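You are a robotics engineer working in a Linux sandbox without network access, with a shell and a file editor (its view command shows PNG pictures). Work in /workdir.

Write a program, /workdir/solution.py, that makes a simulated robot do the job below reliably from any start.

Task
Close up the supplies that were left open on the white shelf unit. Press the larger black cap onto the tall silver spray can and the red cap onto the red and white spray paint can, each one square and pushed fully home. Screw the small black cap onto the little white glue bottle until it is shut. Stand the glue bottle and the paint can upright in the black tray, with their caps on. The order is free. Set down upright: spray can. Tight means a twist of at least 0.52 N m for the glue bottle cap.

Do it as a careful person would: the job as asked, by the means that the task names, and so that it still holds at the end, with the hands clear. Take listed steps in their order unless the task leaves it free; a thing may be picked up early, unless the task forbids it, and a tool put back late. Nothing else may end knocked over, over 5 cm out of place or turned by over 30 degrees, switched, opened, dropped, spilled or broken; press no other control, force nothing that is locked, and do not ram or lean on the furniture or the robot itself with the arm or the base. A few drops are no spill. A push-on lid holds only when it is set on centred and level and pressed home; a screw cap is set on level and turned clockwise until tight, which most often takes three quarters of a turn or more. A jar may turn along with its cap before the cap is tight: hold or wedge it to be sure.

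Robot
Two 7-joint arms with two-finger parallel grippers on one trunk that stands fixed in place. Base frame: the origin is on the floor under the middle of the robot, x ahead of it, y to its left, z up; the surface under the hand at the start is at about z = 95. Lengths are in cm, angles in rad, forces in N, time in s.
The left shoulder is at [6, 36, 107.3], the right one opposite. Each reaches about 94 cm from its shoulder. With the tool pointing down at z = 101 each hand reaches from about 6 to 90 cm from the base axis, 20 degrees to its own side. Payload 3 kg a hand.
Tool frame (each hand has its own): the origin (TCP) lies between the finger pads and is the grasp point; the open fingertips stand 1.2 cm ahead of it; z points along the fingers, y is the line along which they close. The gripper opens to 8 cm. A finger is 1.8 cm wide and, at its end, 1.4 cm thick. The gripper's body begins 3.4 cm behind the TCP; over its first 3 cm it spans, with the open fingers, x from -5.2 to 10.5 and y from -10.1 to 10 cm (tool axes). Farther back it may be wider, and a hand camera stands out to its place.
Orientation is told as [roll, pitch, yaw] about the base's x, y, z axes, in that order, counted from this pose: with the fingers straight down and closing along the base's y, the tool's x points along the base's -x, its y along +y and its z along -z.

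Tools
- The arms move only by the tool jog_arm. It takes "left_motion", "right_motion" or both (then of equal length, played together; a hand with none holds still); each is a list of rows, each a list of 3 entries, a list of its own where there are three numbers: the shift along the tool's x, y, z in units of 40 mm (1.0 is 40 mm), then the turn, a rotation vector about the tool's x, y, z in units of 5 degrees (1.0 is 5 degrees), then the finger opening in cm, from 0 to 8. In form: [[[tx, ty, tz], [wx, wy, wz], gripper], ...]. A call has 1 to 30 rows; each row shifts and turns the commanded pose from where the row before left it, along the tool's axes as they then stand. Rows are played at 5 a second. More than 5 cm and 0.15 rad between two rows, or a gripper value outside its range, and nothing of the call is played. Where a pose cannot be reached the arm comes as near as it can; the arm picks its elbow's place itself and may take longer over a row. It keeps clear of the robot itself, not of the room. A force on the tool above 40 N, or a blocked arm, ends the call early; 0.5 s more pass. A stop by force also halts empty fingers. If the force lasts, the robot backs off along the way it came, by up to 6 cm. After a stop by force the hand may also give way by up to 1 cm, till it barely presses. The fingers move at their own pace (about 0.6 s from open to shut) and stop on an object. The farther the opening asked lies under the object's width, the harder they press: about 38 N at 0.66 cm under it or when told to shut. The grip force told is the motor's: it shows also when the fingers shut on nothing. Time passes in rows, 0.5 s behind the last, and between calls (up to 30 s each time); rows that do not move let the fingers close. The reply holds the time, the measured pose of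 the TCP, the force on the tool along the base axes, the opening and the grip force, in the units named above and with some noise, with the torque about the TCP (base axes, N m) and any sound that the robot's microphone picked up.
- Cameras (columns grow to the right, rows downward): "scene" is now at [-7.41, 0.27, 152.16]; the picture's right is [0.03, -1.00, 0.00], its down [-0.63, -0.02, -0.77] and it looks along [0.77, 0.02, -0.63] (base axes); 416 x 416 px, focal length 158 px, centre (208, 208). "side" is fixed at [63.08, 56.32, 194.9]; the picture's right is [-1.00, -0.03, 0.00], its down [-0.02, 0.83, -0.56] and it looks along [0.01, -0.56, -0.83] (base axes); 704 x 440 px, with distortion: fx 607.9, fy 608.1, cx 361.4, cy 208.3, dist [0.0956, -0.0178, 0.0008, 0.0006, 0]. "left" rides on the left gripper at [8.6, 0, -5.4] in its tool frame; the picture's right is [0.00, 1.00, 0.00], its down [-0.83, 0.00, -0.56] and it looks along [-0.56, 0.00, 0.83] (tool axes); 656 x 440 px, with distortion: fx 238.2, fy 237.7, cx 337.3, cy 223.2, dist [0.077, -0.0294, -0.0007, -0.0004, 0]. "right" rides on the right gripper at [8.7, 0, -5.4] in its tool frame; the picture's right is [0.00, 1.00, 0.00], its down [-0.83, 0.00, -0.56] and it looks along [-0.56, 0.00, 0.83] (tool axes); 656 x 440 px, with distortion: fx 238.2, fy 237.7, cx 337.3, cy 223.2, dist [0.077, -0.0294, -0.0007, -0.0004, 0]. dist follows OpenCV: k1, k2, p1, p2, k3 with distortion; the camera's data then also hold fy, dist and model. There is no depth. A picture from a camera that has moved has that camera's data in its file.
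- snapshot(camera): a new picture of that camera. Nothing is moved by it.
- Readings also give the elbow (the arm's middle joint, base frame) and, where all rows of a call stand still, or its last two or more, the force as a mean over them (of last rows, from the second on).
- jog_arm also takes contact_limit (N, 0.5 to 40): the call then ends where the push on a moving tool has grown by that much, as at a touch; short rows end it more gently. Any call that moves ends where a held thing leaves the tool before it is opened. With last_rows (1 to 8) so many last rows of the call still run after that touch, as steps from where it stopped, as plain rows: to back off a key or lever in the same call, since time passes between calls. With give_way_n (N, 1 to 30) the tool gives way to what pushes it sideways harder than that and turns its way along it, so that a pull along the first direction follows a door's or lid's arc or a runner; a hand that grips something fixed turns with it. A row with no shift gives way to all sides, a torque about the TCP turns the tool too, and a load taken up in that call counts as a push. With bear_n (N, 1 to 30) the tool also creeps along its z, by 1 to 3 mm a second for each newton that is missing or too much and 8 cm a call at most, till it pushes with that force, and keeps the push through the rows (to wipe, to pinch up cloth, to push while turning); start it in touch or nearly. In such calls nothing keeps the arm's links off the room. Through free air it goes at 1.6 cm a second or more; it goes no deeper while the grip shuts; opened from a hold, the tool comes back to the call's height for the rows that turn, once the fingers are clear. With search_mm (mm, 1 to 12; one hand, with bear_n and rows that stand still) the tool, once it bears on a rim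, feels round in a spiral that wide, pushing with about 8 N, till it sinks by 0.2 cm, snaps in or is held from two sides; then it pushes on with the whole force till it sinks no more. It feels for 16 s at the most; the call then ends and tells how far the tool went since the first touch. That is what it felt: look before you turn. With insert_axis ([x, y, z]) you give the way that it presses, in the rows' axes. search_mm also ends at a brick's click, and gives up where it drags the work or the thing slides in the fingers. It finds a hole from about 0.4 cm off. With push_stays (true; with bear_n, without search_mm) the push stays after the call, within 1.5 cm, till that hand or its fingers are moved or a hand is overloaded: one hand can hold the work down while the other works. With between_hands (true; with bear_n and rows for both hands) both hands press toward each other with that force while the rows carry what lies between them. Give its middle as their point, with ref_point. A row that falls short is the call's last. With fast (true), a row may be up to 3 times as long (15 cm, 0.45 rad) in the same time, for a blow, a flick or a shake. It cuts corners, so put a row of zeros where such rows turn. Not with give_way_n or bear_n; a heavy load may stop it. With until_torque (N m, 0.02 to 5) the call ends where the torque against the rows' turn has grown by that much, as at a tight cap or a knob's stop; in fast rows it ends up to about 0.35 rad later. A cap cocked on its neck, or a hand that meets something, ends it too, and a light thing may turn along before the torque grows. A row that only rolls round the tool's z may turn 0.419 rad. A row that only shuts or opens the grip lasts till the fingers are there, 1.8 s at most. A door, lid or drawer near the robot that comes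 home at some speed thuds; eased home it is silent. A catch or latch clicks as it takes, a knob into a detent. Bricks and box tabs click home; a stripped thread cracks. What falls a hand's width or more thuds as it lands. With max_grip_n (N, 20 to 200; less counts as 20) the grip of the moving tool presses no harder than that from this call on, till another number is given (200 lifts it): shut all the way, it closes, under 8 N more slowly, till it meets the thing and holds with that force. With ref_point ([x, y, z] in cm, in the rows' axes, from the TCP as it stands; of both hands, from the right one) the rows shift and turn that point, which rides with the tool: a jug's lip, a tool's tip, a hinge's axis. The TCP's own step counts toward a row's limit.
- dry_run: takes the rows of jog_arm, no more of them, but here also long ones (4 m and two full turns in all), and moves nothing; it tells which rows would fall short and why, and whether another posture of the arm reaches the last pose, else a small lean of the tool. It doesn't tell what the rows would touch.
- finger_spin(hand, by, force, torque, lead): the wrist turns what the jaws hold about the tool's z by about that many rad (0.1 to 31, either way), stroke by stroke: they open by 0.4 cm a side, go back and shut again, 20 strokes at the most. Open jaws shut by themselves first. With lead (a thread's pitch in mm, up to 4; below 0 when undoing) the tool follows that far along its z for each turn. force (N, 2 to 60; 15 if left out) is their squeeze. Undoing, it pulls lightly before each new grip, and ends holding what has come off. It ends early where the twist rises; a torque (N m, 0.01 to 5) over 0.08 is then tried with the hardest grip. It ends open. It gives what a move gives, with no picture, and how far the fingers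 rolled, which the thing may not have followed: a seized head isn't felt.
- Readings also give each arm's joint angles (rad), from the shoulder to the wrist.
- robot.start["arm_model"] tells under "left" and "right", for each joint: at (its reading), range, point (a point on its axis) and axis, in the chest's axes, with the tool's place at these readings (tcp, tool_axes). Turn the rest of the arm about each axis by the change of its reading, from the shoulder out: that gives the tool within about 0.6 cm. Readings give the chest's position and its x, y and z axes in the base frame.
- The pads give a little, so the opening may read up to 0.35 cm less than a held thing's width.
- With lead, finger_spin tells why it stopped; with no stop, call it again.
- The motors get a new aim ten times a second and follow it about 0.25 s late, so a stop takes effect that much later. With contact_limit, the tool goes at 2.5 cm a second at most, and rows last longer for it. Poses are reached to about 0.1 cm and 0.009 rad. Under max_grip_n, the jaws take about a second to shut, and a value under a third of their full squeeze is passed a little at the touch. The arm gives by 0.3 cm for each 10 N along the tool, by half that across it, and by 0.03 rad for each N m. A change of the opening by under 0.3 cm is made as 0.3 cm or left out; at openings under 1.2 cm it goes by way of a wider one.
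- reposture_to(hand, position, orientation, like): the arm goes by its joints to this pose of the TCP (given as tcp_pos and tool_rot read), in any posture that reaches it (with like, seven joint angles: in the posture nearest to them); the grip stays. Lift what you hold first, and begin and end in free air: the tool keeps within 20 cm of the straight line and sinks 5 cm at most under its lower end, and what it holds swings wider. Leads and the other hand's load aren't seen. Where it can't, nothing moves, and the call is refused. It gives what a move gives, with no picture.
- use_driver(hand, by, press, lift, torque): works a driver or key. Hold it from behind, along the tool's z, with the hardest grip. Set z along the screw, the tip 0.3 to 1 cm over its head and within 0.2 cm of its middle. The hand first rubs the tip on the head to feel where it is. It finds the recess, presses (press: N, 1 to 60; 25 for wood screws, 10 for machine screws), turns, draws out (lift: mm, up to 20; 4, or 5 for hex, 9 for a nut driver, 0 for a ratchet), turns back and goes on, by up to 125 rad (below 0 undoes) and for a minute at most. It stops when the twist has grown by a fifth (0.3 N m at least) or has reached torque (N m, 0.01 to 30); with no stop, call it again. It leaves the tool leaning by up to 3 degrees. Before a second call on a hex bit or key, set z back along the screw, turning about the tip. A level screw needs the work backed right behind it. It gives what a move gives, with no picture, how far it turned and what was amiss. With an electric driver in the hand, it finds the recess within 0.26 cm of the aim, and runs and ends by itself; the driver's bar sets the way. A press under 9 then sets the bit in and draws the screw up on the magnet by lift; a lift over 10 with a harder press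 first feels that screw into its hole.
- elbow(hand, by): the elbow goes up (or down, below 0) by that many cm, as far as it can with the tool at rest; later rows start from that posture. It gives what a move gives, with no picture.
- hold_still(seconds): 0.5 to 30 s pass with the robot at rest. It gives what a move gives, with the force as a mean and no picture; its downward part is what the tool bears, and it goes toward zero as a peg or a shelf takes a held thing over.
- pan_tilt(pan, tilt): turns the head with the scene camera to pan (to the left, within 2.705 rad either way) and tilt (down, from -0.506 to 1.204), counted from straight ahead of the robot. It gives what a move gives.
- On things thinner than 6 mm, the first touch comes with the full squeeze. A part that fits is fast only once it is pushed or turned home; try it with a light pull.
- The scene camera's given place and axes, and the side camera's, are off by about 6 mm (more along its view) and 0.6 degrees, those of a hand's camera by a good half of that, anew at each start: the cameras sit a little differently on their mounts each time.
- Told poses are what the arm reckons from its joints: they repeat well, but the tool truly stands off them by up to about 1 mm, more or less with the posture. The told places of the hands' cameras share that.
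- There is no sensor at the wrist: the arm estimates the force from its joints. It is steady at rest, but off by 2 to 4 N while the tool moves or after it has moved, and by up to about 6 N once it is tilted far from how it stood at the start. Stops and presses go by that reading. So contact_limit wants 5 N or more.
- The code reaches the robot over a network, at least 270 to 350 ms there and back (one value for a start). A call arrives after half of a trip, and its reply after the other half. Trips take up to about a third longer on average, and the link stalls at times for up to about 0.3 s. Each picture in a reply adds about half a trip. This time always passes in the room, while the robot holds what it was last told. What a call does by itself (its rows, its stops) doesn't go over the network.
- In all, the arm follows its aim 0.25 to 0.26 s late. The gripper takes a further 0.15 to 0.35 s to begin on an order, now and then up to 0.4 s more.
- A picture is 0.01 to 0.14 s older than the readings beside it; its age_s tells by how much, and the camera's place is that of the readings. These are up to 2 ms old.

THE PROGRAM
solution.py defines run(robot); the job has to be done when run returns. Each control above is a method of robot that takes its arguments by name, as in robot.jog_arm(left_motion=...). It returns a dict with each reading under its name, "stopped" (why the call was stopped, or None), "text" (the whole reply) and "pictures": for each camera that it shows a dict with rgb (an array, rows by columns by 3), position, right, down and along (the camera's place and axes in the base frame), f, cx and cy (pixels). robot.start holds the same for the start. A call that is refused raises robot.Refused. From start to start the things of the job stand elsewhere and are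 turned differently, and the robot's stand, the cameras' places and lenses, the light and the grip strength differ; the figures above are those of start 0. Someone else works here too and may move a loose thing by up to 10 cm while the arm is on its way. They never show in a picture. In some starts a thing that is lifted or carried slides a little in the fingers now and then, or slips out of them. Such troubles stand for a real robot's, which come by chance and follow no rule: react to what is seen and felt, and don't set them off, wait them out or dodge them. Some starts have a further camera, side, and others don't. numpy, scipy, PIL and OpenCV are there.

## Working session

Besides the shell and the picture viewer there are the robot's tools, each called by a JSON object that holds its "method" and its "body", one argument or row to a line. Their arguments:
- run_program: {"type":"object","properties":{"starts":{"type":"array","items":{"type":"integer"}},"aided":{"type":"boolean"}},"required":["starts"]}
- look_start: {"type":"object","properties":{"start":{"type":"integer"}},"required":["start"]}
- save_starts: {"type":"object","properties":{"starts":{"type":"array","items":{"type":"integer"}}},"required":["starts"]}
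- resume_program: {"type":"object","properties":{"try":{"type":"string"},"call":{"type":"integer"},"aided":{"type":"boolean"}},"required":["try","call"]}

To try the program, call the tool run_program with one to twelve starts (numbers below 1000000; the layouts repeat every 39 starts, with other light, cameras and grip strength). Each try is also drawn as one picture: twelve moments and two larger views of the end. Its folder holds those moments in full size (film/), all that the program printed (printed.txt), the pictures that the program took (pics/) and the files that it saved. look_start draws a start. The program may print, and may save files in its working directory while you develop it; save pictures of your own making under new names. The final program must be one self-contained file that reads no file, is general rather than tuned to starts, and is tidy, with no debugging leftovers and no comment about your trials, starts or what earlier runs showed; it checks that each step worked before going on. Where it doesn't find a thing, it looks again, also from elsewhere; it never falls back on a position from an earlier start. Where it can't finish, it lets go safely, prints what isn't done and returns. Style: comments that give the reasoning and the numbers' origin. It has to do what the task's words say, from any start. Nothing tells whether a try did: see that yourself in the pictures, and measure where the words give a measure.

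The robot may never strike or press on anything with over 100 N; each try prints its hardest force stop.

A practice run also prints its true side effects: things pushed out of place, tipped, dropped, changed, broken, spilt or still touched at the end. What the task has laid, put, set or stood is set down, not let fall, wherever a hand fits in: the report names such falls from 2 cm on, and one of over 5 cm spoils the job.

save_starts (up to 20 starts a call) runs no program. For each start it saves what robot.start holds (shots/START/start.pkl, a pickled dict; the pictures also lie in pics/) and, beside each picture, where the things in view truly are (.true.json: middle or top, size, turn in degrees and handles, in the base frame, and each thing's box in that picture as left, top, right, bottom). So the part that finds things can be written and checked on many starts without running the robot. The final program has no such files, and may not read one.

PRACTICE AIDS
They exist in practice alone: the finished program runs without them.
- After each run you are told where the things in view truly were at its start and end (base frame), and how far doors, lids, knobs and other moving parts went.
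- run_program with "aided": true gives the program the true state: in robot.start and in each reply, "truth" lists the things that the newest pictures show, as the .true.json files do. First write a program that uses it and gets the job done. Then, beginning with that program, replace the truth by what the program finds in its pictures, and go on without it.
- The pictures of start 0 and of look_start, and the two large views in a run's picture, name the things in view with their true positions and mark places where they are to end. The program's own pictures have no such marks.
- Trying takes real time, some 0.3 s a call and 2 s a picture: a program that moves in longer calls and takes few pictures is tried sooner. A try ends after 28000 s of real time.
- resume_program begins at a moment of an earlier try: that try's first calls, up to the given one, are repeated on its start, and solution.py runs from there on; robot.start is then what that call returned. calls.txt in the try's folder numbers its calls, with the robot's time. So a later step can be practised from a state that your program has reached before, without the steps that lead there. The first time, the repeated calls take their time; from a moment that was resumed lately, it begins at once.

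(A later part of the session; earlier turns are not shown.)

```bash
cd /workdir && cat src/e_plan.py src/g_body.py
```

```text
# ---------------------------------------------------------------------------------------------
# Planning
# ---------------------------------------------------------------------------------------------

HEADINGS = np.radians(np.arange(0, 360, 15))
LEAST_GAP = 0.5             # places are known to about 0.2 cm, and poses are reached to 0.1 cm
PAD = 0.45                  # tool z of the point on the pads that is put on a thing's axis
BACK = 7.5                  # this far back along the fingers, their target is in mid-picture

# The mast between the arms, and the head with the berth that the robot's own planner gives it.
MAST_BALLS = np.array([(-9.0, 0.0, z, 3.0) for z in range(100, 140, 4)] + [(-8.0, 0.0, 152.0, 15.0)])

Station = namedtuple("Station", "cost spot trails helper", defaults=[None])


def load_balls(thing):
    """Rings of small balls that cover a round thing."""
    shape = thing.shape
    rings = [((shape.radius - 0.75) * np.cos(a), (shape.radius - 0.75) * np.sin(a), h, 0.9)
             for h in np.linspace(0.9, shape.height - 0.9, int(shape.height / 3) + 2)
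             for a in np.arange(10) * np.pi / 5]
    return placed(np.array(rings), thing.foot, thing.axes)


def tool_balls(opening, load=None):
    return gripper_balls(opening) if load is None else np.r_[gripper_balls(opening), load_balls(load)]


def body_balls(hand, q, tool):
    arm = links(hand, q)
    return np.concatenate([placed(tool, arm["tcp"], arm["axes"]), arm_balls(hand, arm)], -2)


def strain(q):
    """What speaks against a posture: a joint near its stop, an elbow near its straight angle of
    0.47, where the arm can no longer correct outward, and twisted links."""
    cost = 3 * ramp(slack(q), 0.6, 0.2) ** 2 + 3 * ramp(q[..., 3], 1.25, 0.75) ** 2
    return np.where((slack(q) > 0.17) & (q[..., 3] > 0.72), cost + 0.4 * q[..., 2] ** 2 + 0.1 * q[..., 4] ** 2, np.inf)


class Room:
    """What one arm has to keep clear of: the furniture, the standing things and the balls of the
    other arm. `veil` raises the top, for times when it is not known what stands on it, and
    `shunned` are postures that could not be got to."""

    def __init__(self, top, hand, things, other, veil, shunned):
        self.top, self.hand, self.things, self.veil, self.shunned = top, hand, things, veil, shunned
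        self.other = np.r_[other, MAST_BALLS]

    def gap(self, balls):
        """Least distance of each set of balls from the things and the other arm."""
        centres, radii = balls[..., :3], balls[..., 3]
        gap = np.full(radii.shape, 20.0)
        for thing in self.things:
            gap = np.minimum(gap, thing.shape.distance((centres - thing.foot) @ thing.axes))
        flat = centres.reshape(-1, 3)
        outside = np.maximum(flat.min(0) - self.other[:, :3], self.other[:, :3] - flat.max(0)).max(1)
        near = self.other[outside < self.other[:, 3] + 14]
        if len(near):
            gap = np.minimum(gap, (cdist(flat, near[:, :3]) - near[:, 3]).min(1).reshape(gap.shape) - 1)
        return (gap - radii).min(-1)

    def headroom(self, balls):
        """Least distance of each set of balls from the top, its surroundings and the wall. In the
        pictures the benches beside the top carry things up to 10 cm higher than it, the wall is
        34 cm behind it, and tall things of other people stand on its far quarter."""
        centres, radii = balls[..., :3], balls[..., 3]
        local, outside = self.top.local(centres), -self.top.inset(centres)
        beside = np.interp(outside, [4, 8, 21, 25], [0, 6, 6, 10]) * (centres[..., 0] > 25)
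        level = np.maximum(beside, self.veil * (outside < 6))
        far = np.maximum(26 - local[..., 0], local[..., 2] - 35)
        return (np.minimum(np.minimum(local[..., 2] - level, far), local[..., 1] + 62) - radii).min(-1)

    def arm_gap(self, q, tool):
        """The same for the links behind the gripper, and for the tool against them. Their balls
        are rough, so a centimetre is taken off."""
        body = body_balls(self.hand, q, tool)
        front, limbs = body[..., :len(tool):2, None, :], body[..., len(tool):, :]
        rear = limbs[..., None, len(FOREARM_BALLS):, :]
        own = np.linalg.norm(front[..., :3] - rear[..., :3], axis=-1) - front[..., 3] - rear[..., 3]
        return np.min([self.gap(limbs), self.headroom(limbs), own.min((-1, -2))], 0) - 1

    def stations(self, spot, legs, extra=0.0, headings=HEADINGS):
        """The ways to work at a spot. Each leg is a list of stops (TCP, axes, tool balls), given
        from the spot and for heading 0, that leads away from the work pose, which is the first
        leg's first stop. A station holds its cost and the postures along each leg."""
        spin = about_z(np.asarray(headings))
        for tcp, axes, _ in (leg[-1] for leg in legs):
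            # The wrist lies on a circle about the tool's z; its nearest point has to be in reach.
            span = np.einsum("ni,nij->nj", SHOULDER[self.hand] - spot - spin @ tcp, spin @ axes)
            spin = spin[np.hypot(np.hypot(span[:, 0], span[:, 1]) + WRIST[0], span[:, 2] + WRIST[2]) < ARM_LENGTH]
        if not len(spin):
            return []
        legs = [[(spot + spin @ tcp, spin @ axes, tool) for tcp, axes, tool in leg] for leg in legs]
        fronts = [placed(tool, tcp, axes) for leg in legs for tcp, axes, tool in leg]
        gap = np.min([np.where(self.headroom(front) > -0.15, self.gap(front), -1) for front in fronts], 0)
        which, starts = [], []
        for k in np.flatnonzero(gap > LEAST_GAP):
            found = postures(self.hand, legs[0][0][0][k], legs[0][0][1][k])
            cost = strain(found)
            best = np.argsort(cost)[:min(18, np.isfinite(cost).sum()):3]
            which += [k] * len(best)
            starts += list(found[best])
        if not which:
            return []
        gap, cost, trails = gap[which], 0, []
        for leg in legs:
            trails.append([])
            q = np.array(starts)
            for tcp, axes, tool in leg:
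                q, reached = follow(self.hand, q, tcp[which], axes[which], 3)
                cost = np.maximum(cost, np.where(reached, strain(q), np.inf))
                gap = np.minimum(gap, self.arm_gap(q, tool))
                trails[-1].append(q)
            extra = extra + sum(6 * ramp(np.linalg.norm(q - bad, axis=1), 1.0, 0.3) for bad in self.shunned)
        cost = np.where(gap > LEAST_GAP, extra + cost + 4 * ramp(gap, 3.0, LEAST_GAP) ** 2, np.inf)
        return [Station(cost[k], spot, [[q[k] for q in trail] for trail in trails])
                for k in np.argsort(cost) if np.isfinite(cost[k])]

    def waypoints(self, start, goal):
        """Postures to go by: above, behind and around both ends and the way between them. The jaws
        stay level and the lean changes evenly, so a load that is upright at both ends stays so."""
        share = np.array([0, 0.25, 0.5, 0.75, 1])[:, None]
        q = start + share * (goal - start)
        arm = links(self.hand, q)
        across = arm["axes"][..., 1]
        rise = arm["axes"][[0, -1], 2]
        leans = np.interp(share[:, 0], [0, 1], np.arctan2(-rise[:, 0], -rise[:, 2]))
        axes = tool_axes(np.arctan2(-across[:, 0], across[:, 1]), leans)
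        home = unit((SHOULDER[self.hand] - arm["tcp"]) * [1, 1, 0])
        aside = np.cross(UP, home)
        shifts = [up * UP + back * home + side * aside for up, back, side in (
            (0, 0, 0), (6, 0, 0), (14, 0, 0), (24, 0, 0), (34, 4, 0), (4, 8, 0), (12, 12, 0), (24, 14, 0),
            (8, 22, 0), (30, 24, 0), (8, 4, 10), (8, 4, -10), (20, 8, 14), (20, 8, -14))]
        q, shifts = np.array([q] * len(shifts)), np.array(shifts)
        for part in (0.25, 0.5, 0.75, 1):
            q, reached = follow(self.hand, q, arm["tcp"] + part * shifts, axes, 3)
        return q[reached & (slack(q) > 0.1)]

    def route(self, start, goal, opening, load=None):
        """Postures that lead from start to goal by straight moves of the joints, or None.
        A* over the waypoints, which tests an edge only once it is the most promising one."""
        def gaps(q):
            arm = links(self.hand, q)
            front = placed(tool, arm["tcp"], arm["axes"])
            gap = np.min([self.gap(front), self.headroom(front) + 1, self.arm_gap(q, tool)], 0)
            if load is None:
                return gap
            # A load stays over the top, and within 15 degrees of upright unless it is being turned.
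            upright = (arm["axes"] @ load.axes[:, 2])[:, 2] > min(0.966, tilted - 0.01)
            return np.where(upright, np.minimum(gap, self.top.inset(arm["tcp"]) + 3), -np.inf)

        tool = tool_balls(opening, load)
        tilted = 1 if load is None else (links(self.hand, [start, goal])["axes"] @ load.axes[:, 2])[:, 2].min()
        # An arm that is under the veil already may stay as low as it is, but no lower.
        self.veil = np.clip(body_balls(self.hand, start, tool)[:len(tool), 2].min() - TOP - 5, 0, self.veil)
        least = min(LEAST_GAP, gaps(start[None])[0] - 0.2)
        nodes = self.waypoints(start, goal)
        nodes = np.r_[[start, goal], nodes[gaps(nodes) > max(least, 0.8)]]
        length = cdist(nodes, nodes) + 0.2
        queue, paths = [(0.0, 0.0, 0, 0, True)], {}
        while queue:
            _, cost, node, parent, tested = heapq.heappop(queue)
            if node in paths:
                continue
            if not tested:
                # 0.025 rad move the tool by about 2 cm at full reach.
                q = np.linspace(nodes[parent], nodes[node], int(length[parent, node] / 0.025))[1:]
                if gaps(q[3::8]).min() > least and (gap := gaps(q)).min() > least:
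                    cost += 0.15 * (np.maximum(3 - gap, 0) ** 2).sum()
                    heapq.heappush(queue, (cost + 2 * length[node, 1], cost, node, parent, True))
                continue
            paths[node] = paths.get(parent, []) + [nodes[node]]
            if node == 1:
                return paths[node]
            for onward in range(len(nodes)):
                further = cost + length[node, onward]
                heapq.heappush(queue, (further + 2 * length[onward, 1], further, onward, node, False))


def grip(thing, lean):
    """The thing in the axes of a tool that has that lean when the thing is upright. It is held by
    its top, as deep as the palm allows, or with a level tool by its middle."""
    shape, axes = thing.shape, tool_axes(0.0, lean)
    height = shape.height / 2
    if np.cos(lean) > 0.01:
        radius = shape.r[shape.h > shape.height - 2].max()
        # The small cap is only 1.6 cm high. The palm lies 3.4 cm behind the TCP and keeps 0.35 cm off.
        height = shape.height - min(0.6 if radius < 2 else 1.7, (3.05 + PAD - radius * abs(np.sin(lean))) / np.cos(lean))
    return thing.at(PAD * UP - height * UP @ axes, axes.T)


def grip_width(load):
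    """The width of a load between the pads."""
    return 2 * np.interp((PAD * UP - load.foot) @ load.axes[:, 2], load.shape.h, load.shape.r)


def wide(load):
    """The opening that passes a load with 0.8 cm to spare on each side."""
    return min(grip_width(load) + 1.6, 8.0)


def legs_at(load, rise, tilt=0.0):
    """The two ways to where a load rests with that tilt: empty along the fingers, and loaded from
    `rise` above."""
    axes = about_y(tilt) @ load.axes.T
    tcp = standoff(load.shape, about_y(tilt)) - axes @ load.foot
    empty, full = tool_balls(wide(load)), tool_balls(grip_width(load), load)
    return [[(tcp - back * axes[:, 2], axes, empty) for back in np.linspace(0, BACK, 4)],
            [(tcp + height * UP, axes, full) for height in np.linspace(2.0, rise, int(rise / 3) + 1)]]


# ---------------------------------------------------------------------------------------------
# The robot's controls
# ---------------------------------------------------------------------------------------------

GIVE = 0.06                 # cm by which the command runs ahead of the tool for each newton of push


def pieces(hand, start, end):
    """Cut a straight move of the joints into pieces that reposture_to takes as they are: the tool
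    has to keep within 20 cm of the straight line, and may not sink by 5 cm."""
    tcp = links(hand, np.linspace(start, end, 9))["tcp"]
    stray = np.linalg.norm(tcp - np.linspace(tcp[0], tcp[-1], 9), axis=1).max()
    if stray < 12 and min(tcp[0, 2], tcp[-1, 2]) - tcp[:, 2].min() < 2.5 and abs(end - start).max() < 2:
        return [end]
    middle = (start + end) / 2
    return pieces(hand, start, middle) + pieces(hand, middle, end)


class Surprise(Exception):
    """Something is not as it was expected to be, so the job has to look again and plan anew."""


class Refusal(Surprise):
    """The robot did not take a call, and nothing has moved."""


class Touch(Surprise):
    """A move has ended where the tool met something."""


class Body:
    """The robot's controls, with its latest readings and the corrections of its cameras."""

    def __init__(self, robot):
        self.robot, self.readings = robot, dict(robot.start)
        self.opening = {hand: min(self.width(hand), 8.0) for hand in HANDS}     # as last asked
        self.mounts = np.zeros(MOUNT_DOUBT.shape)
        self.snaps = 0              # how many the microphone has heard

    def call(self, control, **arguments):
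        try:
            reply = getattr(self.robot, control)(**arguments)
        except self.robot.Refused as refusal:
            raise Refusal(f"{control} was refused: {refusal}") from refusal
        self.readings.update(reply)
        self.snaps += "snap" in str(reply.get("heard"))
        if reply.get("stopped"):
            raise (Touch if "force" in reply["stopped"] else Surprise)(reply["stopped"])
        return reply

    def reading(self, hand, name):
        return np.array(self.readings[f"{hand}_{name}"], float)

    def pose(self, hand):
        return (self.reading(hand, "tcp_pos"),
                Rotation.from_euler("xyz", self.reading(hand, "tool_rot")).as_matrix() @ FINGERS_DOWN)

    def posture(self, hand):
        return self.reading(hand, "joint angles")

    def width(self, hand):
        return float(self.reading(hand, "grip_width"))

    def view(self, camera, reply=None):
        """A new picture, or the one in a reply, with the arms masked out."""
        reply = reply or self.call("snapshot", camera=camera)
        balls = [body_balls(hand, self.posture(hand), gripper_balls(self.width(hand))) for hand in HANDS]
        view = View(camera, reply["pictures"][camera], np.concatenate(balls))
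        view.remount(self.mounts)
        return view

    def jog(self, hand, shift=(0, 0, 0), turn=(0, 0, 0), pace=1.2, rest=0, **options):
        """Shift the tool along base axes, `pace` cm a row, while turning it about its own; then rest
        for some rows. The rows add to the pose last commanded, so a push that is there stays."""
        shift, turn = np.array(shift, float) @ self.pose(hand)[1], np.array(turn, float)
        count = int(np.ceil(max(np.linalg.norm(shift) / pace, np.linalg.norm(turn) / 0.1)))
        rows = [(shift @ turned(turn * k / count) / count, turn / count) for k in range(count)]
        rows = [[(s / 4).tolist(), (np.degrees(t) / 5).tolist(), self.opening[hand]]
                for s, t in rows + [(np.zeros(3), np.zeros(3))] * rest]
        for first in range(0, len(rows), 30):
            self.call("jog_arm", **{f"{hand}_motion": rows[first:first + 30]}, **options)

    def glide(self, hand, tcp, axes, tolerance=0.4, **options):
        """Go straight to a pose through free air, and take out what is left over."""
        for _ in range(3):
            here, now = self.pose(hand)
            self.jog(hand, tcp - here, turn_of(now.T @ axes), **options)
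            if np.linalg.norm(tcp - self.pose(hand)[0]) < tolerance:
                break
        if np.linalg.norm(tcp - self.pose(hand)[0]) > 0.5:
            raise Surprise(f"the {hand} hand did not get through")

    def swing(self, hand, q, halvings=2):
        """Go to a posture by the joints. The robot's planner now and then refuses a long move, or
        takes it with the elbow elsewhere, where it takes both halves of it as they are."""
        arm = links(hand, q)
        with warnings.catch_warnings():
            warnings.simplefilter("ignore")     # a level tool has many sets of angles, and any will do
            angles = Rotation.from_matrix(arm["axes"] @ FINGERS_DOWN).as_euler("xyz")
        with contextlib.suppress(Refusal):
            self.call("reposture_to", hand=hand, position=arm["tcp"].tolist(), orientation=angles.tolist(),
                      like=q.tolist())
        if abs(self.posture(hand) - q).max() < 0.2:
            return True
        return halvings > 0 and all(self.swing(hand, part, halvings - 1) for part in ((self.posture(hand) + q) / 2, q))

    def fingers(self, hand, opening, squeeze=200):
        """Set the opening, or with 0 shut the fingers with that squeeze. Gives the width reached."""
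        self.opening[hand] = float(opening)
        self.jog(hand, rest=3, max_grip_n=squeeze)
        return self.width(hand)
```

```bash
cd /workdir && cat src/f_world.py
```

```text
# ---------------------------------------------------------------------------------------------
# What is known, and how each thing is best carried
# ---------------------------------------------------------------------------------------------

# In the order of the search: what is hard to mistake comes first and then rules out its place.
SHAPES = {"red cap": PAINT_CAP, "black cap": HAIR_CAP, "paint can": PAINT_CAN, "tray": TRAY,
          "silver can": HAIR_CAN, "glue bottle": BOTTLE, "glue cap": BOTTLE_CAP}
# What each cap belongs on, and the height of the cap's rim when it is home, from close pictures.
SEATS = {"black cap": ("silver can", 25.8), "red cap": ("paint can", 14.7), "glue cap": ("glue bottle", 9.5)}
STOWED = ("glue bottle", "paint can")
STROKE = 2.0                # one turning stroke of the wrist; its range allows this with room to spare
WAY = 0.6                   # the cost of one radian of travel
LEANS = np.radians([0, -15, 15, -30, 30, -40, -50, -60, -70])
PARKED = {hand: (np.array([30.0, 48 * side, 138]), tool_axes(0.35 * side, 0.0))
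          for hand, side in zip(HANDS, (1, -1))}

# A lying thing is righted by the change of the hand's lean, so it is gripped far off its axis.
LEANS_LYING = np.radians([35, 40, 50, -40, -50, -55, -60, -70])

Goal = namedtuple("Goal", "cost spot tilt heading", defaults=[0.0, None])      # the heading of a lying axis
Carry = namedtuple("Carry", "cost hand load pick place")


def other(hand):
    return HANDS[1 - HANDS.index(hand)]


def easiest(hand, tcp, axes):
    """The least strained posture for a pose in free air, or None."""
    found = postures(hand, tcp, axes, 0.02)
    if len(found) and np.isfinite(strain(found).min()):
        return found[strain(found).argmin()]


def by_nearness(stations, q, leg):
    """Stations in the order of their cost, the way from q to the end of their leg included."""
    return sorted(stations, key=lambda s: s.cost + WAY * np.linalg.norm(s.trails[leg][-1] - q))


def body_grip(bottle):
    """The bottle in the axes of a hand that holds the middle of its straight wall. That hand is
    nearly level with its camera underneath, out of the way of the hand that turns the cap."""
    axes = tool_axes(0.0, np.radians(80))
    return bottle.at(PAD * UP - 3.5 * UP @ axes, axes.T)


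def in_the_tray(spot):
    return spot[2] > TOP + TRAY.floor / 2


def rise_from(spot):
    """How far a thing is lifted before it travels: clear of the top, or out of the tray."""
    return TRAY.height + 1.5 if in_the_tray(spot) else 3.5


def stroke_leg(tcp, axes, tool):
    return [(tcp, axes @ about_z(angle), tool) for angle in np.linspace(0, STROKE, 7)]


class World:
    """The top, the things that stand on it, and what each hand holds, in that tool's axes."""

    def __init__(self, top):
        self.top, self.things = top, {}
        self.load = dict.fromkeys(HANDS)
        self.started = self.tight = False       # the glue cap
        self.doubtful = set()                   # caps that have fallen and may be upside down
        self.shunned = {hand: [] for hand in HANDS}
        self.parking = {hand: easiest(hand, *PARKED[hand]) for hand in HANDS}

    def room(self, hand, skip=(), balls=None, veil=0.0):
        """The room for one hand, the other being parked unless its balls are given."""
        if balls is None:
            balls = body_balls(other(hand), self.parking[other(hand)], tool_balls(8.0))
        things = [thing for thing in self.things.values() if thing.name not in skip]
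        return Room(self.top, hand, things, balls, veil, self.shunned[hand])

    def stowed(self, name):
        thing, tray = self.things.get(name), self.things.get("tray")
        return bool(thing and tray and within(thing, tray) and not thing.lies)

    def crowding(self, feet, thing, among):
        """How far the thing would stand from its nearest neighbour at each of the places."""
        gaps = [t.shape.distance((feet + 0.5 * UP - t.foot) @ t.axes) for t in among if t.name != thing.name]
        return np.min(gaps + [np.full(len(feet), 30.0)], 0) - thing.shape.radius

    def tray_goals(self, thing, hand):
        """Places on the tray's floor; good ones are near the arm and away from walls and neighbours."""
        tray, paint = self.things["tray"], self.things.get("paint can")
        half = TRAY.inner - thing.shape.radius - 1.0
        local = np.array([(x, y, TRAY.floor) for x in np.linspace(-half[0], half[0], 5)
                          for y in np.linspace(-half[1], half[1], 9)])
        feet = tray.foot + local @ tray.axes.T
        neighbours = [t for t in self.things.values() if t is not tray]
        if thing.name == "glue bottle" and not self.stowed("paint can"):
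            # The can is harder to bring in, so the place nearest to an arm is kept for it.
            distance = cdist(feet, list(SHOULDER.values())).min(1)
            neighbours.append(paint.at(feet[distance.argmin()] * 0.85 + tray.foot * 0.15))
        gap = self.crowding(feet, thing, neighbours)
        cost = (ramp((half - abs(local[:, :2])).min(1), 2.0, 0) + ramp(gap, 4.0, 1.0)
                + 0.12 * np.maximum(np.linalg.norm(feet - SHOULDER[hand], axis=1) - 70, 0))
        return [Goal(cost[k], feet[k]) for k in np.argsort(cost) if gap[k] > 1.0][:14]

    def free_goals(self, thing, hands=HANDS):
        """Roomy places on the top, well within reach of one of the hands and not far from the thing."""
        feet = self.top.spots(3.0, 6.0)
        gap = self.crowding(feet, thing, self.things.values())
        tall = self.crowding(feet, thing, [t for t in self.things.values() if t.shape.height > 12])
        reach = cdist(feet, [SHOULDER[hand] for hand in hands]).min(1)
        cost = (2 * ramp(gap, 8, 2) + 3 * ramp(tall, 16, 6) + 0.02 * np.linalg.norm(feet - thing.spot, axis=1)
                + 0.2 * np.maximum(abs(reach - 56) - 10, 0))
        goals = []
        for k in np.argsort(cost):
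            if gap[k] > 2 and all(np.linalg.norm(feet[k] - goal.spot) > 5 for goal in goals):
                goals.append(Goal(cost[k], feet[k]))
        return goals[:8]

    def resting(self, hand, load, goal):
        """Stations at which a held thing rests as the goal says."""
        room, found = self.room(hand, [load.name]), []
        # A lying thing can be reached from either end.
        for side in (1, -1) if goal.tilt else (1,):
            legs = legs_at(load, rise_from(goal.spot), side * goal.tilt)
            if legs[0][0][1][2, 2] < 0.01:
                headings = HEADINGS if goal.heading is None else [goal.heading + (side < 0) * np.pi]
                found += room.stations(goal.spot, legs, goal.cost, headings)
        return sorted(found, key=lambda station: station.cost)

    def standing(self, hand, load, goals):
        """Stations for setting a load down on one of the goals, as far as these can compete."""
        found = []
        for goal in goals:
            if all(goal.cost + 0.5 < station.cost for station in found):
                found += self.resting(hand, load, goal)
        return found

    def stowing(self, hand, load):
        return self.standing(hand, load, self.tray_goals(load, hand))

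    def anywhere(self, hand, load):
        """For work that is done in the air, it is enough that the thing can be lifted and put back."""
        return self.resting(hand, load, Goal(0, self.things[load.name].spot))

    def capping(self, hand, load):
        """Stations for bringing a held cap onto its can or bottle."""
        name, seat = SEATS[load.name]
        can = self.things[name]
        if can.lies:
            return []
        legs = legs_at(load, can.shape.height - seat + 1.0)
        (tcp, axes, _), (hover, _, full) = legs[0][0], legs[1][-1]
        # With the can's top at this place in the tool's axes, the camera sees all of it past the cap.
        lookout = (can.shape.height - seat - 1) * UP - axes @ [4.0, 0, 8.9]
        legs[1].append((lookout + max(hover[2] - lookout[2], 0) * UP, axes, full))
        if name == "glue bottle":
            stroke = stroke_leg(tcp, axes, full)
            legs.append(stroke + [(tcp + 4 * UP, *stroke[-1][1:])])
        return self.room(hand, [load.name, name]).stations(can.foot + seat * UP, legs)

    def meeting(self, hand, load):
        """Stations where one hand can turn the cap of the bottle that it holds while the other has
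        the body. Each has that hand's station in place of a second leg."""
        helper, (tcp, axes, _) = other(hand), legs_at(load, 2.0)[0][0]
        tool, holding = tool_balls(wide(load), load), legs_at(body_grip(load), 2.0)[:1]
        # The helper's camera hangs 6.2 cm lower than the bottle's foot.
        feet = np.concatenate([self.top.spots(7.0, 5.0) + height * UP for height in (9.5, 16, 24)])
        near, far = (np.linalg.norm(feet - SHOULDER[h], axis=1) for h in (hand, helper))
        cost = (0.15 * np.maximum(abs(near - 54) - 8, 0) + 0.15 * np.maximum(abs(far - 66) - 10, 0)
                + 0.15 * (feet[:, 2] - TOP) + 2 * ramp(self.crowding(feet, load, self.things.values()), 16, 4))
        found, best = [], np.inf
        for k in np.argsort(cost)[:60]:
            room = self.room(hand, [load.name])
            for turn in room.stations(feet[k], [stroke_leg(tcp, axes, tool)], cost[k])[:9:4] if cost[k] + 0.5 < best else []:
                swept = body_balls(hand, np.array(turn.trails[0]), GRIPPER_BALLS).reshape(-1, 4)
                holds = self.room(helper, [load.name], swept).stations(feet[k], holding, turn.cost)
                beside = self.room(helper, [load.name], body_balls(hand, turn.trails[0][0], tool))
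                for hold in by_nearness(holds, self.parking[helper], 0)[:1]:
                    if hold.cost < best + 1 and beside.route(self.parking[helper], hold.trails[0][-1], wide(load)):
                        found.append(turn._replace(cost=hold.cost, trails=[turn.trails[0][:1]], helper=hold))
                        best = min(best, hold.cost)
        return found

    def carry(self, name, delivery, leans=LEANS):
        """The best hand, grip and station for taking a thing so that the delivery can be made, or
        None. A round thing may be turned to any heading on the way, but the grip's lean stays."""
        thing, options, limit = self.things[name], [], np.inf
        heading = np.arctan2(thing.axes[1, 2], thing.axes[0, 2]) if thing.lies else None
        for lean, hand in itertools.product(leans, HANDS):
            off, load = np.arcsin(abs(np.sin(lean))), grip(thing, lean)
            place = Goal(1.5 * off ** 2 + 0.5 * off, thing.spot, np.pi / 2 * thing.lies, heading)
            picks = place.cost < limit and self.resting(hand, load, place)
            places = picks and picks[0].cost < limit and delivery(hand, load)
            if places:
                cost = (np.add.outer([s.cost for s in picks], [s.cost for s in places])
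                        + WAY * cdist([s.trails[1][-1] for s in picks], [s.trails[1][-1] for s in places]))
                i, j = np.unravel_index(cost.argmin(), cost.shape)
                options.append(Carry(cost[i, j], hand, load, picks[i], places[j]))
                limit = min(limit, cost[i, j] + 1)
        for option in sorted(options, key=lambda option: option.cost):
            _, hand, load, pick, place = option
            if (self.room(hand, [name]).route(pick.trails[1][-1], place.trails[1][-1], grip_width(load), load)
                    and self.room(hand).route(self.parking[hand], pick.trails[0][-1], wide(load))):
                return option

    def moving(self, name, goals):
        """A carry that takes a thing to one of the goals, or None."""
        thing, leans = self.things[name], LEANS
        if thing.lies and goals[0].heading is not None:
            leans = [-np.pi / 2, np.pi / 2]
        elif thing.lies:
            # A full can is too heavy to be held out by one end.
            leans = [-np.pi / 2] if name.endswith("can") else LEANS_LYING
        return self.carry(name, lambda hand, load: self.standing(hand, load, goals), leans)

    def imagine(self, thing, question):
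        """The answer to a question if the thing were where this copy of it is."""
        real, self.things[thing.name] = self.things[thing.name], thing
        answer = question()
        self.things[thing.name] = real
        return answer

    def righting(self, name):
        """A carry toward standing a lying thing up, and its goals. A thing that lies badly for that
        is first laid down where it can be done."""
        thing = self.things[name]
        places = self.free_goals(thing)
        # The hand cannot lean enough to stand the low glue cap up; from 12 degrees it settles by itself.
        upright = [goal._replace(tilt=np.radians(12) * (name == "glue cap")) for goal in places]
        carry = self.moving(name, upright)
        if carry:
            return carry, upright
        for place, heading in itertools.product(places[:4], np.radians(np.arange(22.5, 360, 45))):
            goals = [place._replace(tilt=np.pi / 2, heading=heading)]
            carry = self.moving(name, goals)
            if carry and self.imagine(thing.on(place.spot, about_z(heading) @ about_y(np.pi / 2)),
                                      lambda: self.moving(name, upright)):
                return carry, goals
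        return None, None

    def next_step(self):
        """The first of the open steps that can be done now, as a carry, or None. Caps come first as
        that clears the top, and the low bottle enters the tray before the tall can bars the way."""
        steps = [(cap, self.anywhere, LEANS[:1]) if cap in self.doubtful
                 else (cap, self.capping, LEANS[:1] if cap == "glue cap" else LEANS)
                 for cap in ("red cap", "black cap", "glue cap") if cap in self.things]
        if self.started and not self.tight:
            steps.append(("glue bottle", self.anywhere, LEANS[:1]))
        for name, ready in zip(STOWED, (self.tight, "red cap" not in self.things)):
            if ready and not self.stowed(name):
                steps.append((name, self.stowing, LEANS))
        return next(filter(None, (self.carry(*step) for step in steps if not self.things[step[0]].lies)), None)

    def detour(self):
        """A carry that moves a thing aside or nearer so that a step can be done, and its goals.
        The silver can and the tray have no business being moved."""
        for name in ("glue bottle", "paint can", "glue cap", "black cap", "red cap"):
            if name in self.things and not self.stowed(name) and not self.things[name].lies:
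                thing = self.things[name]
                for goal in self.free_goals(thing)[:3]:
                    carry = self.imagine(thing.at(goal.spot), self.next_step) and self.moving(name, [goal])
                    if carry:
                        return carry, [goal]
        return None, None

    def plan(self):
        """The next carry, or None, and its goals if it is not a step of the job itself."""
        for name in [name for name, thing in self.things.items() if thing.lies]:
            carry, goals = self.righting(name)
            if carry:
                return carry, goals
        step = self.next_step()
        return (step, None) if step else self.detour()
```

```bash
cd /workdir && sed -n 1,260p src/h_job.py
```

```text
# ---------------------------------------------------------------------------------------------
# The job
# ---------------------------------------------------------------------------------------------

SEEN = 0.27                 # of a thing that is there, 0.35 to 0.75 of the outline show; of bare ground, 0.15
VEIL = 30.0                 # the silver can with its cap, which is the tallest thing of the job
# The glue cap has 0.1 cm of play on the neck. Where it meets the rim instead, these places are tried.
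DABS = [about_z(2 * np.pi * k / count) @ [radius, 0, 0] for radius, count in ((0, 1), (0.13, 6), (0.26, 12))
        for k in range(count)]
TIGHT = 0.68                # N m: the task's 0.52 and twice the noise of a torque reading
PATIENCE = 40               # steps before the job is given up; without mishaps it takes 9 to 13


class Job:
    def __init__(self, robot):
        self.body = Body(robot)
        self.first_views = [self.body.view(camera, robot.start) for camera in CAMERAS]
        self.world = World(Top(self.first_views))
        self.missing = {}           # things that have to be searched for
        self.handled = set()        # names of things that the hands have been at
        self.errand = None          # the goals of a load that is only being moved aside or righted

    # ----- getting about -----

    def travel(self, hand, goal, veil=0.0):
        """Take the arm to a posture by a free way; False if there is none."""
        body, world, peer = self.body, self.world, other(hand)
        if abs(body.posture(hand) - goal).max() < 0.03:
            return True
        balls = body_balls(peer, body.posture(peer), tool_balls(body.width(peer), world.load[peer]))
        path = world.room(hand, balls=balls, veil=veil).route(body.posture(hand), goal, body.width(hand), world.load[hand])
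        arrived = bool(path) and all(body.swing(hand, q) for start, end in zip(path, path[1:])
                                     for q in pieces(hand, start, end))
        if not arrived:
            world.shunned[hand].append(goal)
        self.check_holds()
        return arrived

    def park(self, hand, veil=0.0):
        return not self.world.load[hand] and self.travel(hand, self.world.parking[hand], veil)

    def rise(self, hand, height):
        """Go straight up by that much, if there is room."""
        tcp, axes = self.body.pose(hand)
        q, reached = follow(hand, self.body.posture(hand), tcp + height * UP, axes)
        return reached and slack(q) > 0.1 and self.travel(hand, q)

    def visit(self, hand, stations, leg):
        """Go to the end of that leg of the best station that can be got to, and give the station."""
        for station in by_nearness(stations, self.body.posture(hand), leg)[:12]:
            if self.travel(hand, station.trails[leg][-1]):
                return station

    @contextlib.contextmanager
    def excursion(self, hand):
        """For work in touch with things: if it goes wrong, the hand goes back where it came from, and
        will come by another way next time."""
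        start, q = self.body.pose(hand), self.body.posture(hand)
        try:
            yield
        except Surprise:
            self.world.shunned[hand].append(q)
            if not self.world.load[hand] and not self.body.opening[hand]:
                self.body.fingers(hand, 8.0)
            self.body.glide(hand, *start)
            raise

    def check_holds(self):
        """A thin cap gives by up to 1 cm in the grip; fingers that are nearer still hold nothing."""
        for hand, load in self.world.load.items():
            if load and self.body.width(hand) < grip_width(load) - 1.5:
                self.world.load[hand], self.missing[load.name] = None, load
                raise Surprise(f"the {load.name} has left the {hand} hand")

    def held(self, hand):
        """The hand's load in base axes."""
        (tcp, axes), load = self.body.pose(hand), self.world.load[hand]
        return load.at(tcp + axes @ load.foot, axes @ load.axes)

    def pose_for(self, hand, load, foot, axis=UP):
        """The pose nearest to the present one at which a load has that foot and that axis."""
        axes = self.body.pose(hand)[1]
        axes = turned(np.cross(axes @ load.axes[:, 2], axis)) @ axes
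        return foot - axes @ load.foot, axes

    # ----- seeing -----

    def view(self, camera):
        view = self.body.view(camera)
        view.carried = [self.held(hand) for hand in HANDS if self.world.load[hand]]
        return view

    def around(self, name):
        return [thing for thing in self.world.things.values() if thing.name != name]

    def vantages(self, hand, along):
        """Postures from which a hand's camera sees the top around a point `along` its length: two
        aslant from either side and two from straight above, all higher than the tallest thing."""
        top, load = self.world.top, self.world.load[hand]
        way = (top.middle + along * top.axes[:, 0] - SHOULDER[hand]) * [1, 1, 0]
        heading, distance = np.arctan2(way[1], way[0]), np.clip(np.linalg.norm(way) - 12, 45, 60)
        for ahead, aside, turn, lean in ((-4, -12, 50, 0), (8, 8, 180, -35), (-10, -8, 180, -35), (-4, 12, -50, 0)):
            tcp = SHOULDER[hand] * [1, 1, 0] + about_z(heading) @ [distance + ahead, aside, TOP + VEIL + 9]
            axes = tool_axes(heading + np.radians(turn), np.radians(lean))
            if load:
                tcp, axes = tcp + load.shape.height * UP, about_z(heading + np.radians(turn)) @ load.axes.T
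            q = easiest(hand, tcp, axes)
            if q is not None:
                yield q

    def tour(self, along):
        """Pictures from the vantages of both hands, or of the one that is not free to get out of the way."""
        views = []
        for hand in [hand for hand in HANDS if self.world.load[hand]] or HANDS:
            self.park(other(hand), VEIL)
            views += [self.view(hand) for q in self.vantages(hand, along) if self.travel(hand, q, VEIL)]
            self.park(hand, VEIL)
        return views + [self.view("scene")]

    def detect(self, views, least, tipped=False):
        """Search the pictures for the missing things."""
        for name in [name for name in SHAPES if name in self.missing]:
            found = search(self.missing[name], views, self.around(name), self.world.top, tipped and name != "tray")
            if found.match > least:
                self.world.things[name] = found
                del self.missing[name]

    def survey(self):
        """Find all things and correct the cameras. Before that is done the fits are poor, so a first
        search only serves the cameras and is repeated. If things are amiss, look from elsewhere."""
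        world, views = self.world, self.first_views
        for along in (-38, -52, -15):
            views = views + self.tour(along)
            for least in (0.08, 0.25):
                world.things, self.missing = {}, {name: Thing(name, shape) for name, shape in SHAPES.items()}
                self.detect(views, least)
                round_things = [thing for thing in world.things.values() if thing.shape is not TRAY]
                self.body.mounts = calibrate([(view, thing, self.around(thing.name)) for view in views
                                              for thing in round_things], self.body.mounts)
            if not self.missing:
                return

    def find_missing(self):
        """Look for things that have fallen or been moved, with the hands first lifted clear of them."""
        self.world.doubtful |= self.missing.keys() & self.handled & SEATS.keys()
        views = []
        for hand in HANDS:
            if self.body.pose(hand)[0][2] < TOP + VEIL:
                self.rise(hand, 10.0) or self.rise(hand, 5.0)
                views.append(self.view(hand))
        for along in (-38, -52, -15):
            if self.missing:
                views += self.tour(along)
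                self.detect(views, 0.25, tipped=True)

    def confirm(self, name, view):
        """Measure a resting thing anew in a close picture, and see that no other thing in it has been
        moved. One picture can mislead, so what seems to be gone is searched for in earnest."""
        world = self.world
        for thing in list(world.things.values()):
            others, wanted = self.around(thing.name), thing.name == name
            found = fit(thing, [view], others, world.top)
            if wanted or found.shown > 0.7 and found.edges < SEEN:
                rival = search(thing, [view], others, world.top, near=thing.spot)
                moved = np.linalg.norm(rival.spot - found.spot) > 1.5 and rival.merit > max(1.3 * found.merit, 0.15)
                if moved or wanted and found.edges < SEEN:
                    self.missing[thing.name] = world.things.pop(thing.name)
                    raise Surprise(f"the {thing.name} is not where it was")
            if wanted:
                world.things[name] = found
        return world.things.get(name)

    def gauge(self, hand, view):
        """Fit the load in a picture. It looks as narrow as the jaws have squeezed it, may have slid
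        along its axis, and seems to sit off their middle by as much as the camera is still off."""
        load = self.held(hand)
        load.shape = load.shape.narrowed(self.body.width(hand) / grip_width(self.world.load[hand]))
        doubt = freedom([0.4 * load.axes[:, 2], 0.3 * self.body.pose(hand)[1][:, 1]])
        return fit(load, [view], self.around(load.name), self.world.top, doubt, 0.6)

    # ----- handling -----

    def seize(self, hand, load):
        """Shut the fingers on a thing. The thin push-on caps get the gentlest squeeze that there is."""
        width = self.body.fingers(hand, 0, 20 if load.name in ("red cap", "black cap") else 200)
        if not -1.3 < width - grip_width(load) < 0.5:
            raise Surprise(f"the {hand} hand did not get the {load.name}")

    def release(self, hand, load):
        self.body.fingers(hand, wide(load))
        self.body.jog(hand, -BACK * self.body.pose(hand)[1][:, 2])

    def adopt(self, hand, thing):
        """Note a thing as the hand's load, with its y along the jaws. They have centred it; across
        them it has stayed where it was."""
        tcp, axes = self.body.pose(hand)
        axis = thing.axes[:, 2] @ axes
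        across = unit(np.cross([0, 1, 0], axis))
        self.world.load[hand] = thing.at((thing.foot - tcp) @ axes * [1, 0, 1], np.c_[across, np.cross(axis, across), axis])

    def take(self, carry):
        _, hand, load, pick, _ = carry
        body, world, name, before = self.body, self.world, load.name, pick.trails[0][-1]
        self.park(other(hand))
        body.fingers(hand, wide(load))
        if not (self.travel(hand, before) or self.park(hand) and self.travel(hand, before)):
            raise Surprise(f"there is no free way to the {name}")
        thing = self.confirm(name, self.view(hand))
        self.handled.add(name)
        with self.excursion(hand):
            self.missing[name] = world.things.pop(name)     # until the fingers have it
            body.glide(hand, *self.pose_for(hand, load, thing.foot, thing.axes[:, 2]), contact_limit=12)
            self.seize(hand, load)
        self.adopt(hand, self.missing.pop(name))
        body.jog(hand, rise_from(thing.spot) * UP, pace=0.8)
        self.check_holds()

    def lower(self, hand, pose, past, enough):
        """Come down on a pose in steps of 0.25 cm, which add 4 N each once the load bears, until there
        is `enough(push)` or the hand is `past` the pose. Gives the push."""
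        body, (tcp, axes) = self.body, pose
        try:
            body.glide(hand, tcp + 1.4 * UP, axes, 0.05, contact_limit=12)
        except Touch:
            # A load that has slid arrives early, but after more than 3 cm it would have left the pads.
            if body.pose(hand)[0][2] > tcp[2] + 3:
                raise
            body.jog(hand, 1.2 * UP)
        # The force reading has an offset that depends on the way the arm last moved, so go down first.
        body.jog(hand, -0.4 * UP, rest=3)
        idle, push = body.reading(hand, "mean force")[2], 0.0
        for _ in range(22):
            self.check_holds()
            miss = tcp - body.pose(hand)[0]
            if enough(push) or miss[2] > past:
                break
            # With the cap on its can the jaws may take hold in earnest; gently they slip at 22 N.
            grip = {"max_grip_n": 200} if push > 12 else {}
            body.jog(hand, [*(miss[:2] * 0.6 * (push < 3)), -0.25], rest=2, **grip)
            push = body.reading(hand, "mean force")[2] - idle
        return push

    def let_go(self, hand, push, thing):
        """Take the push off, open, draw back along the fingers, and see that the thing is as it should be."""
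        load = self.world.load[hand]
        if push > 4:
            self.body.jog(hand, GIVE * (push - 3) * UP)
        self.world.load[hand], self.world.things[thing.name] = None, thing
        self.release(hand, load)
        self.confirm(thing.name, self.view(hand))

    def set_down(self, hand, stations):
        """Rest the load on the spot of one of the stations; False if none can be got to."""
        load = self.world.load[hand]
        station = self.visit(hand, stations, 1)
        if station is None:
            return False
        self.confirm("tray" if in_the_tray(station.spot) else None, self.view(hand))
        goal = load.on(station.spot, links(hand, station.trails[0][0])["axes"] @ load.axes)
        with self.excursion(hand):
```

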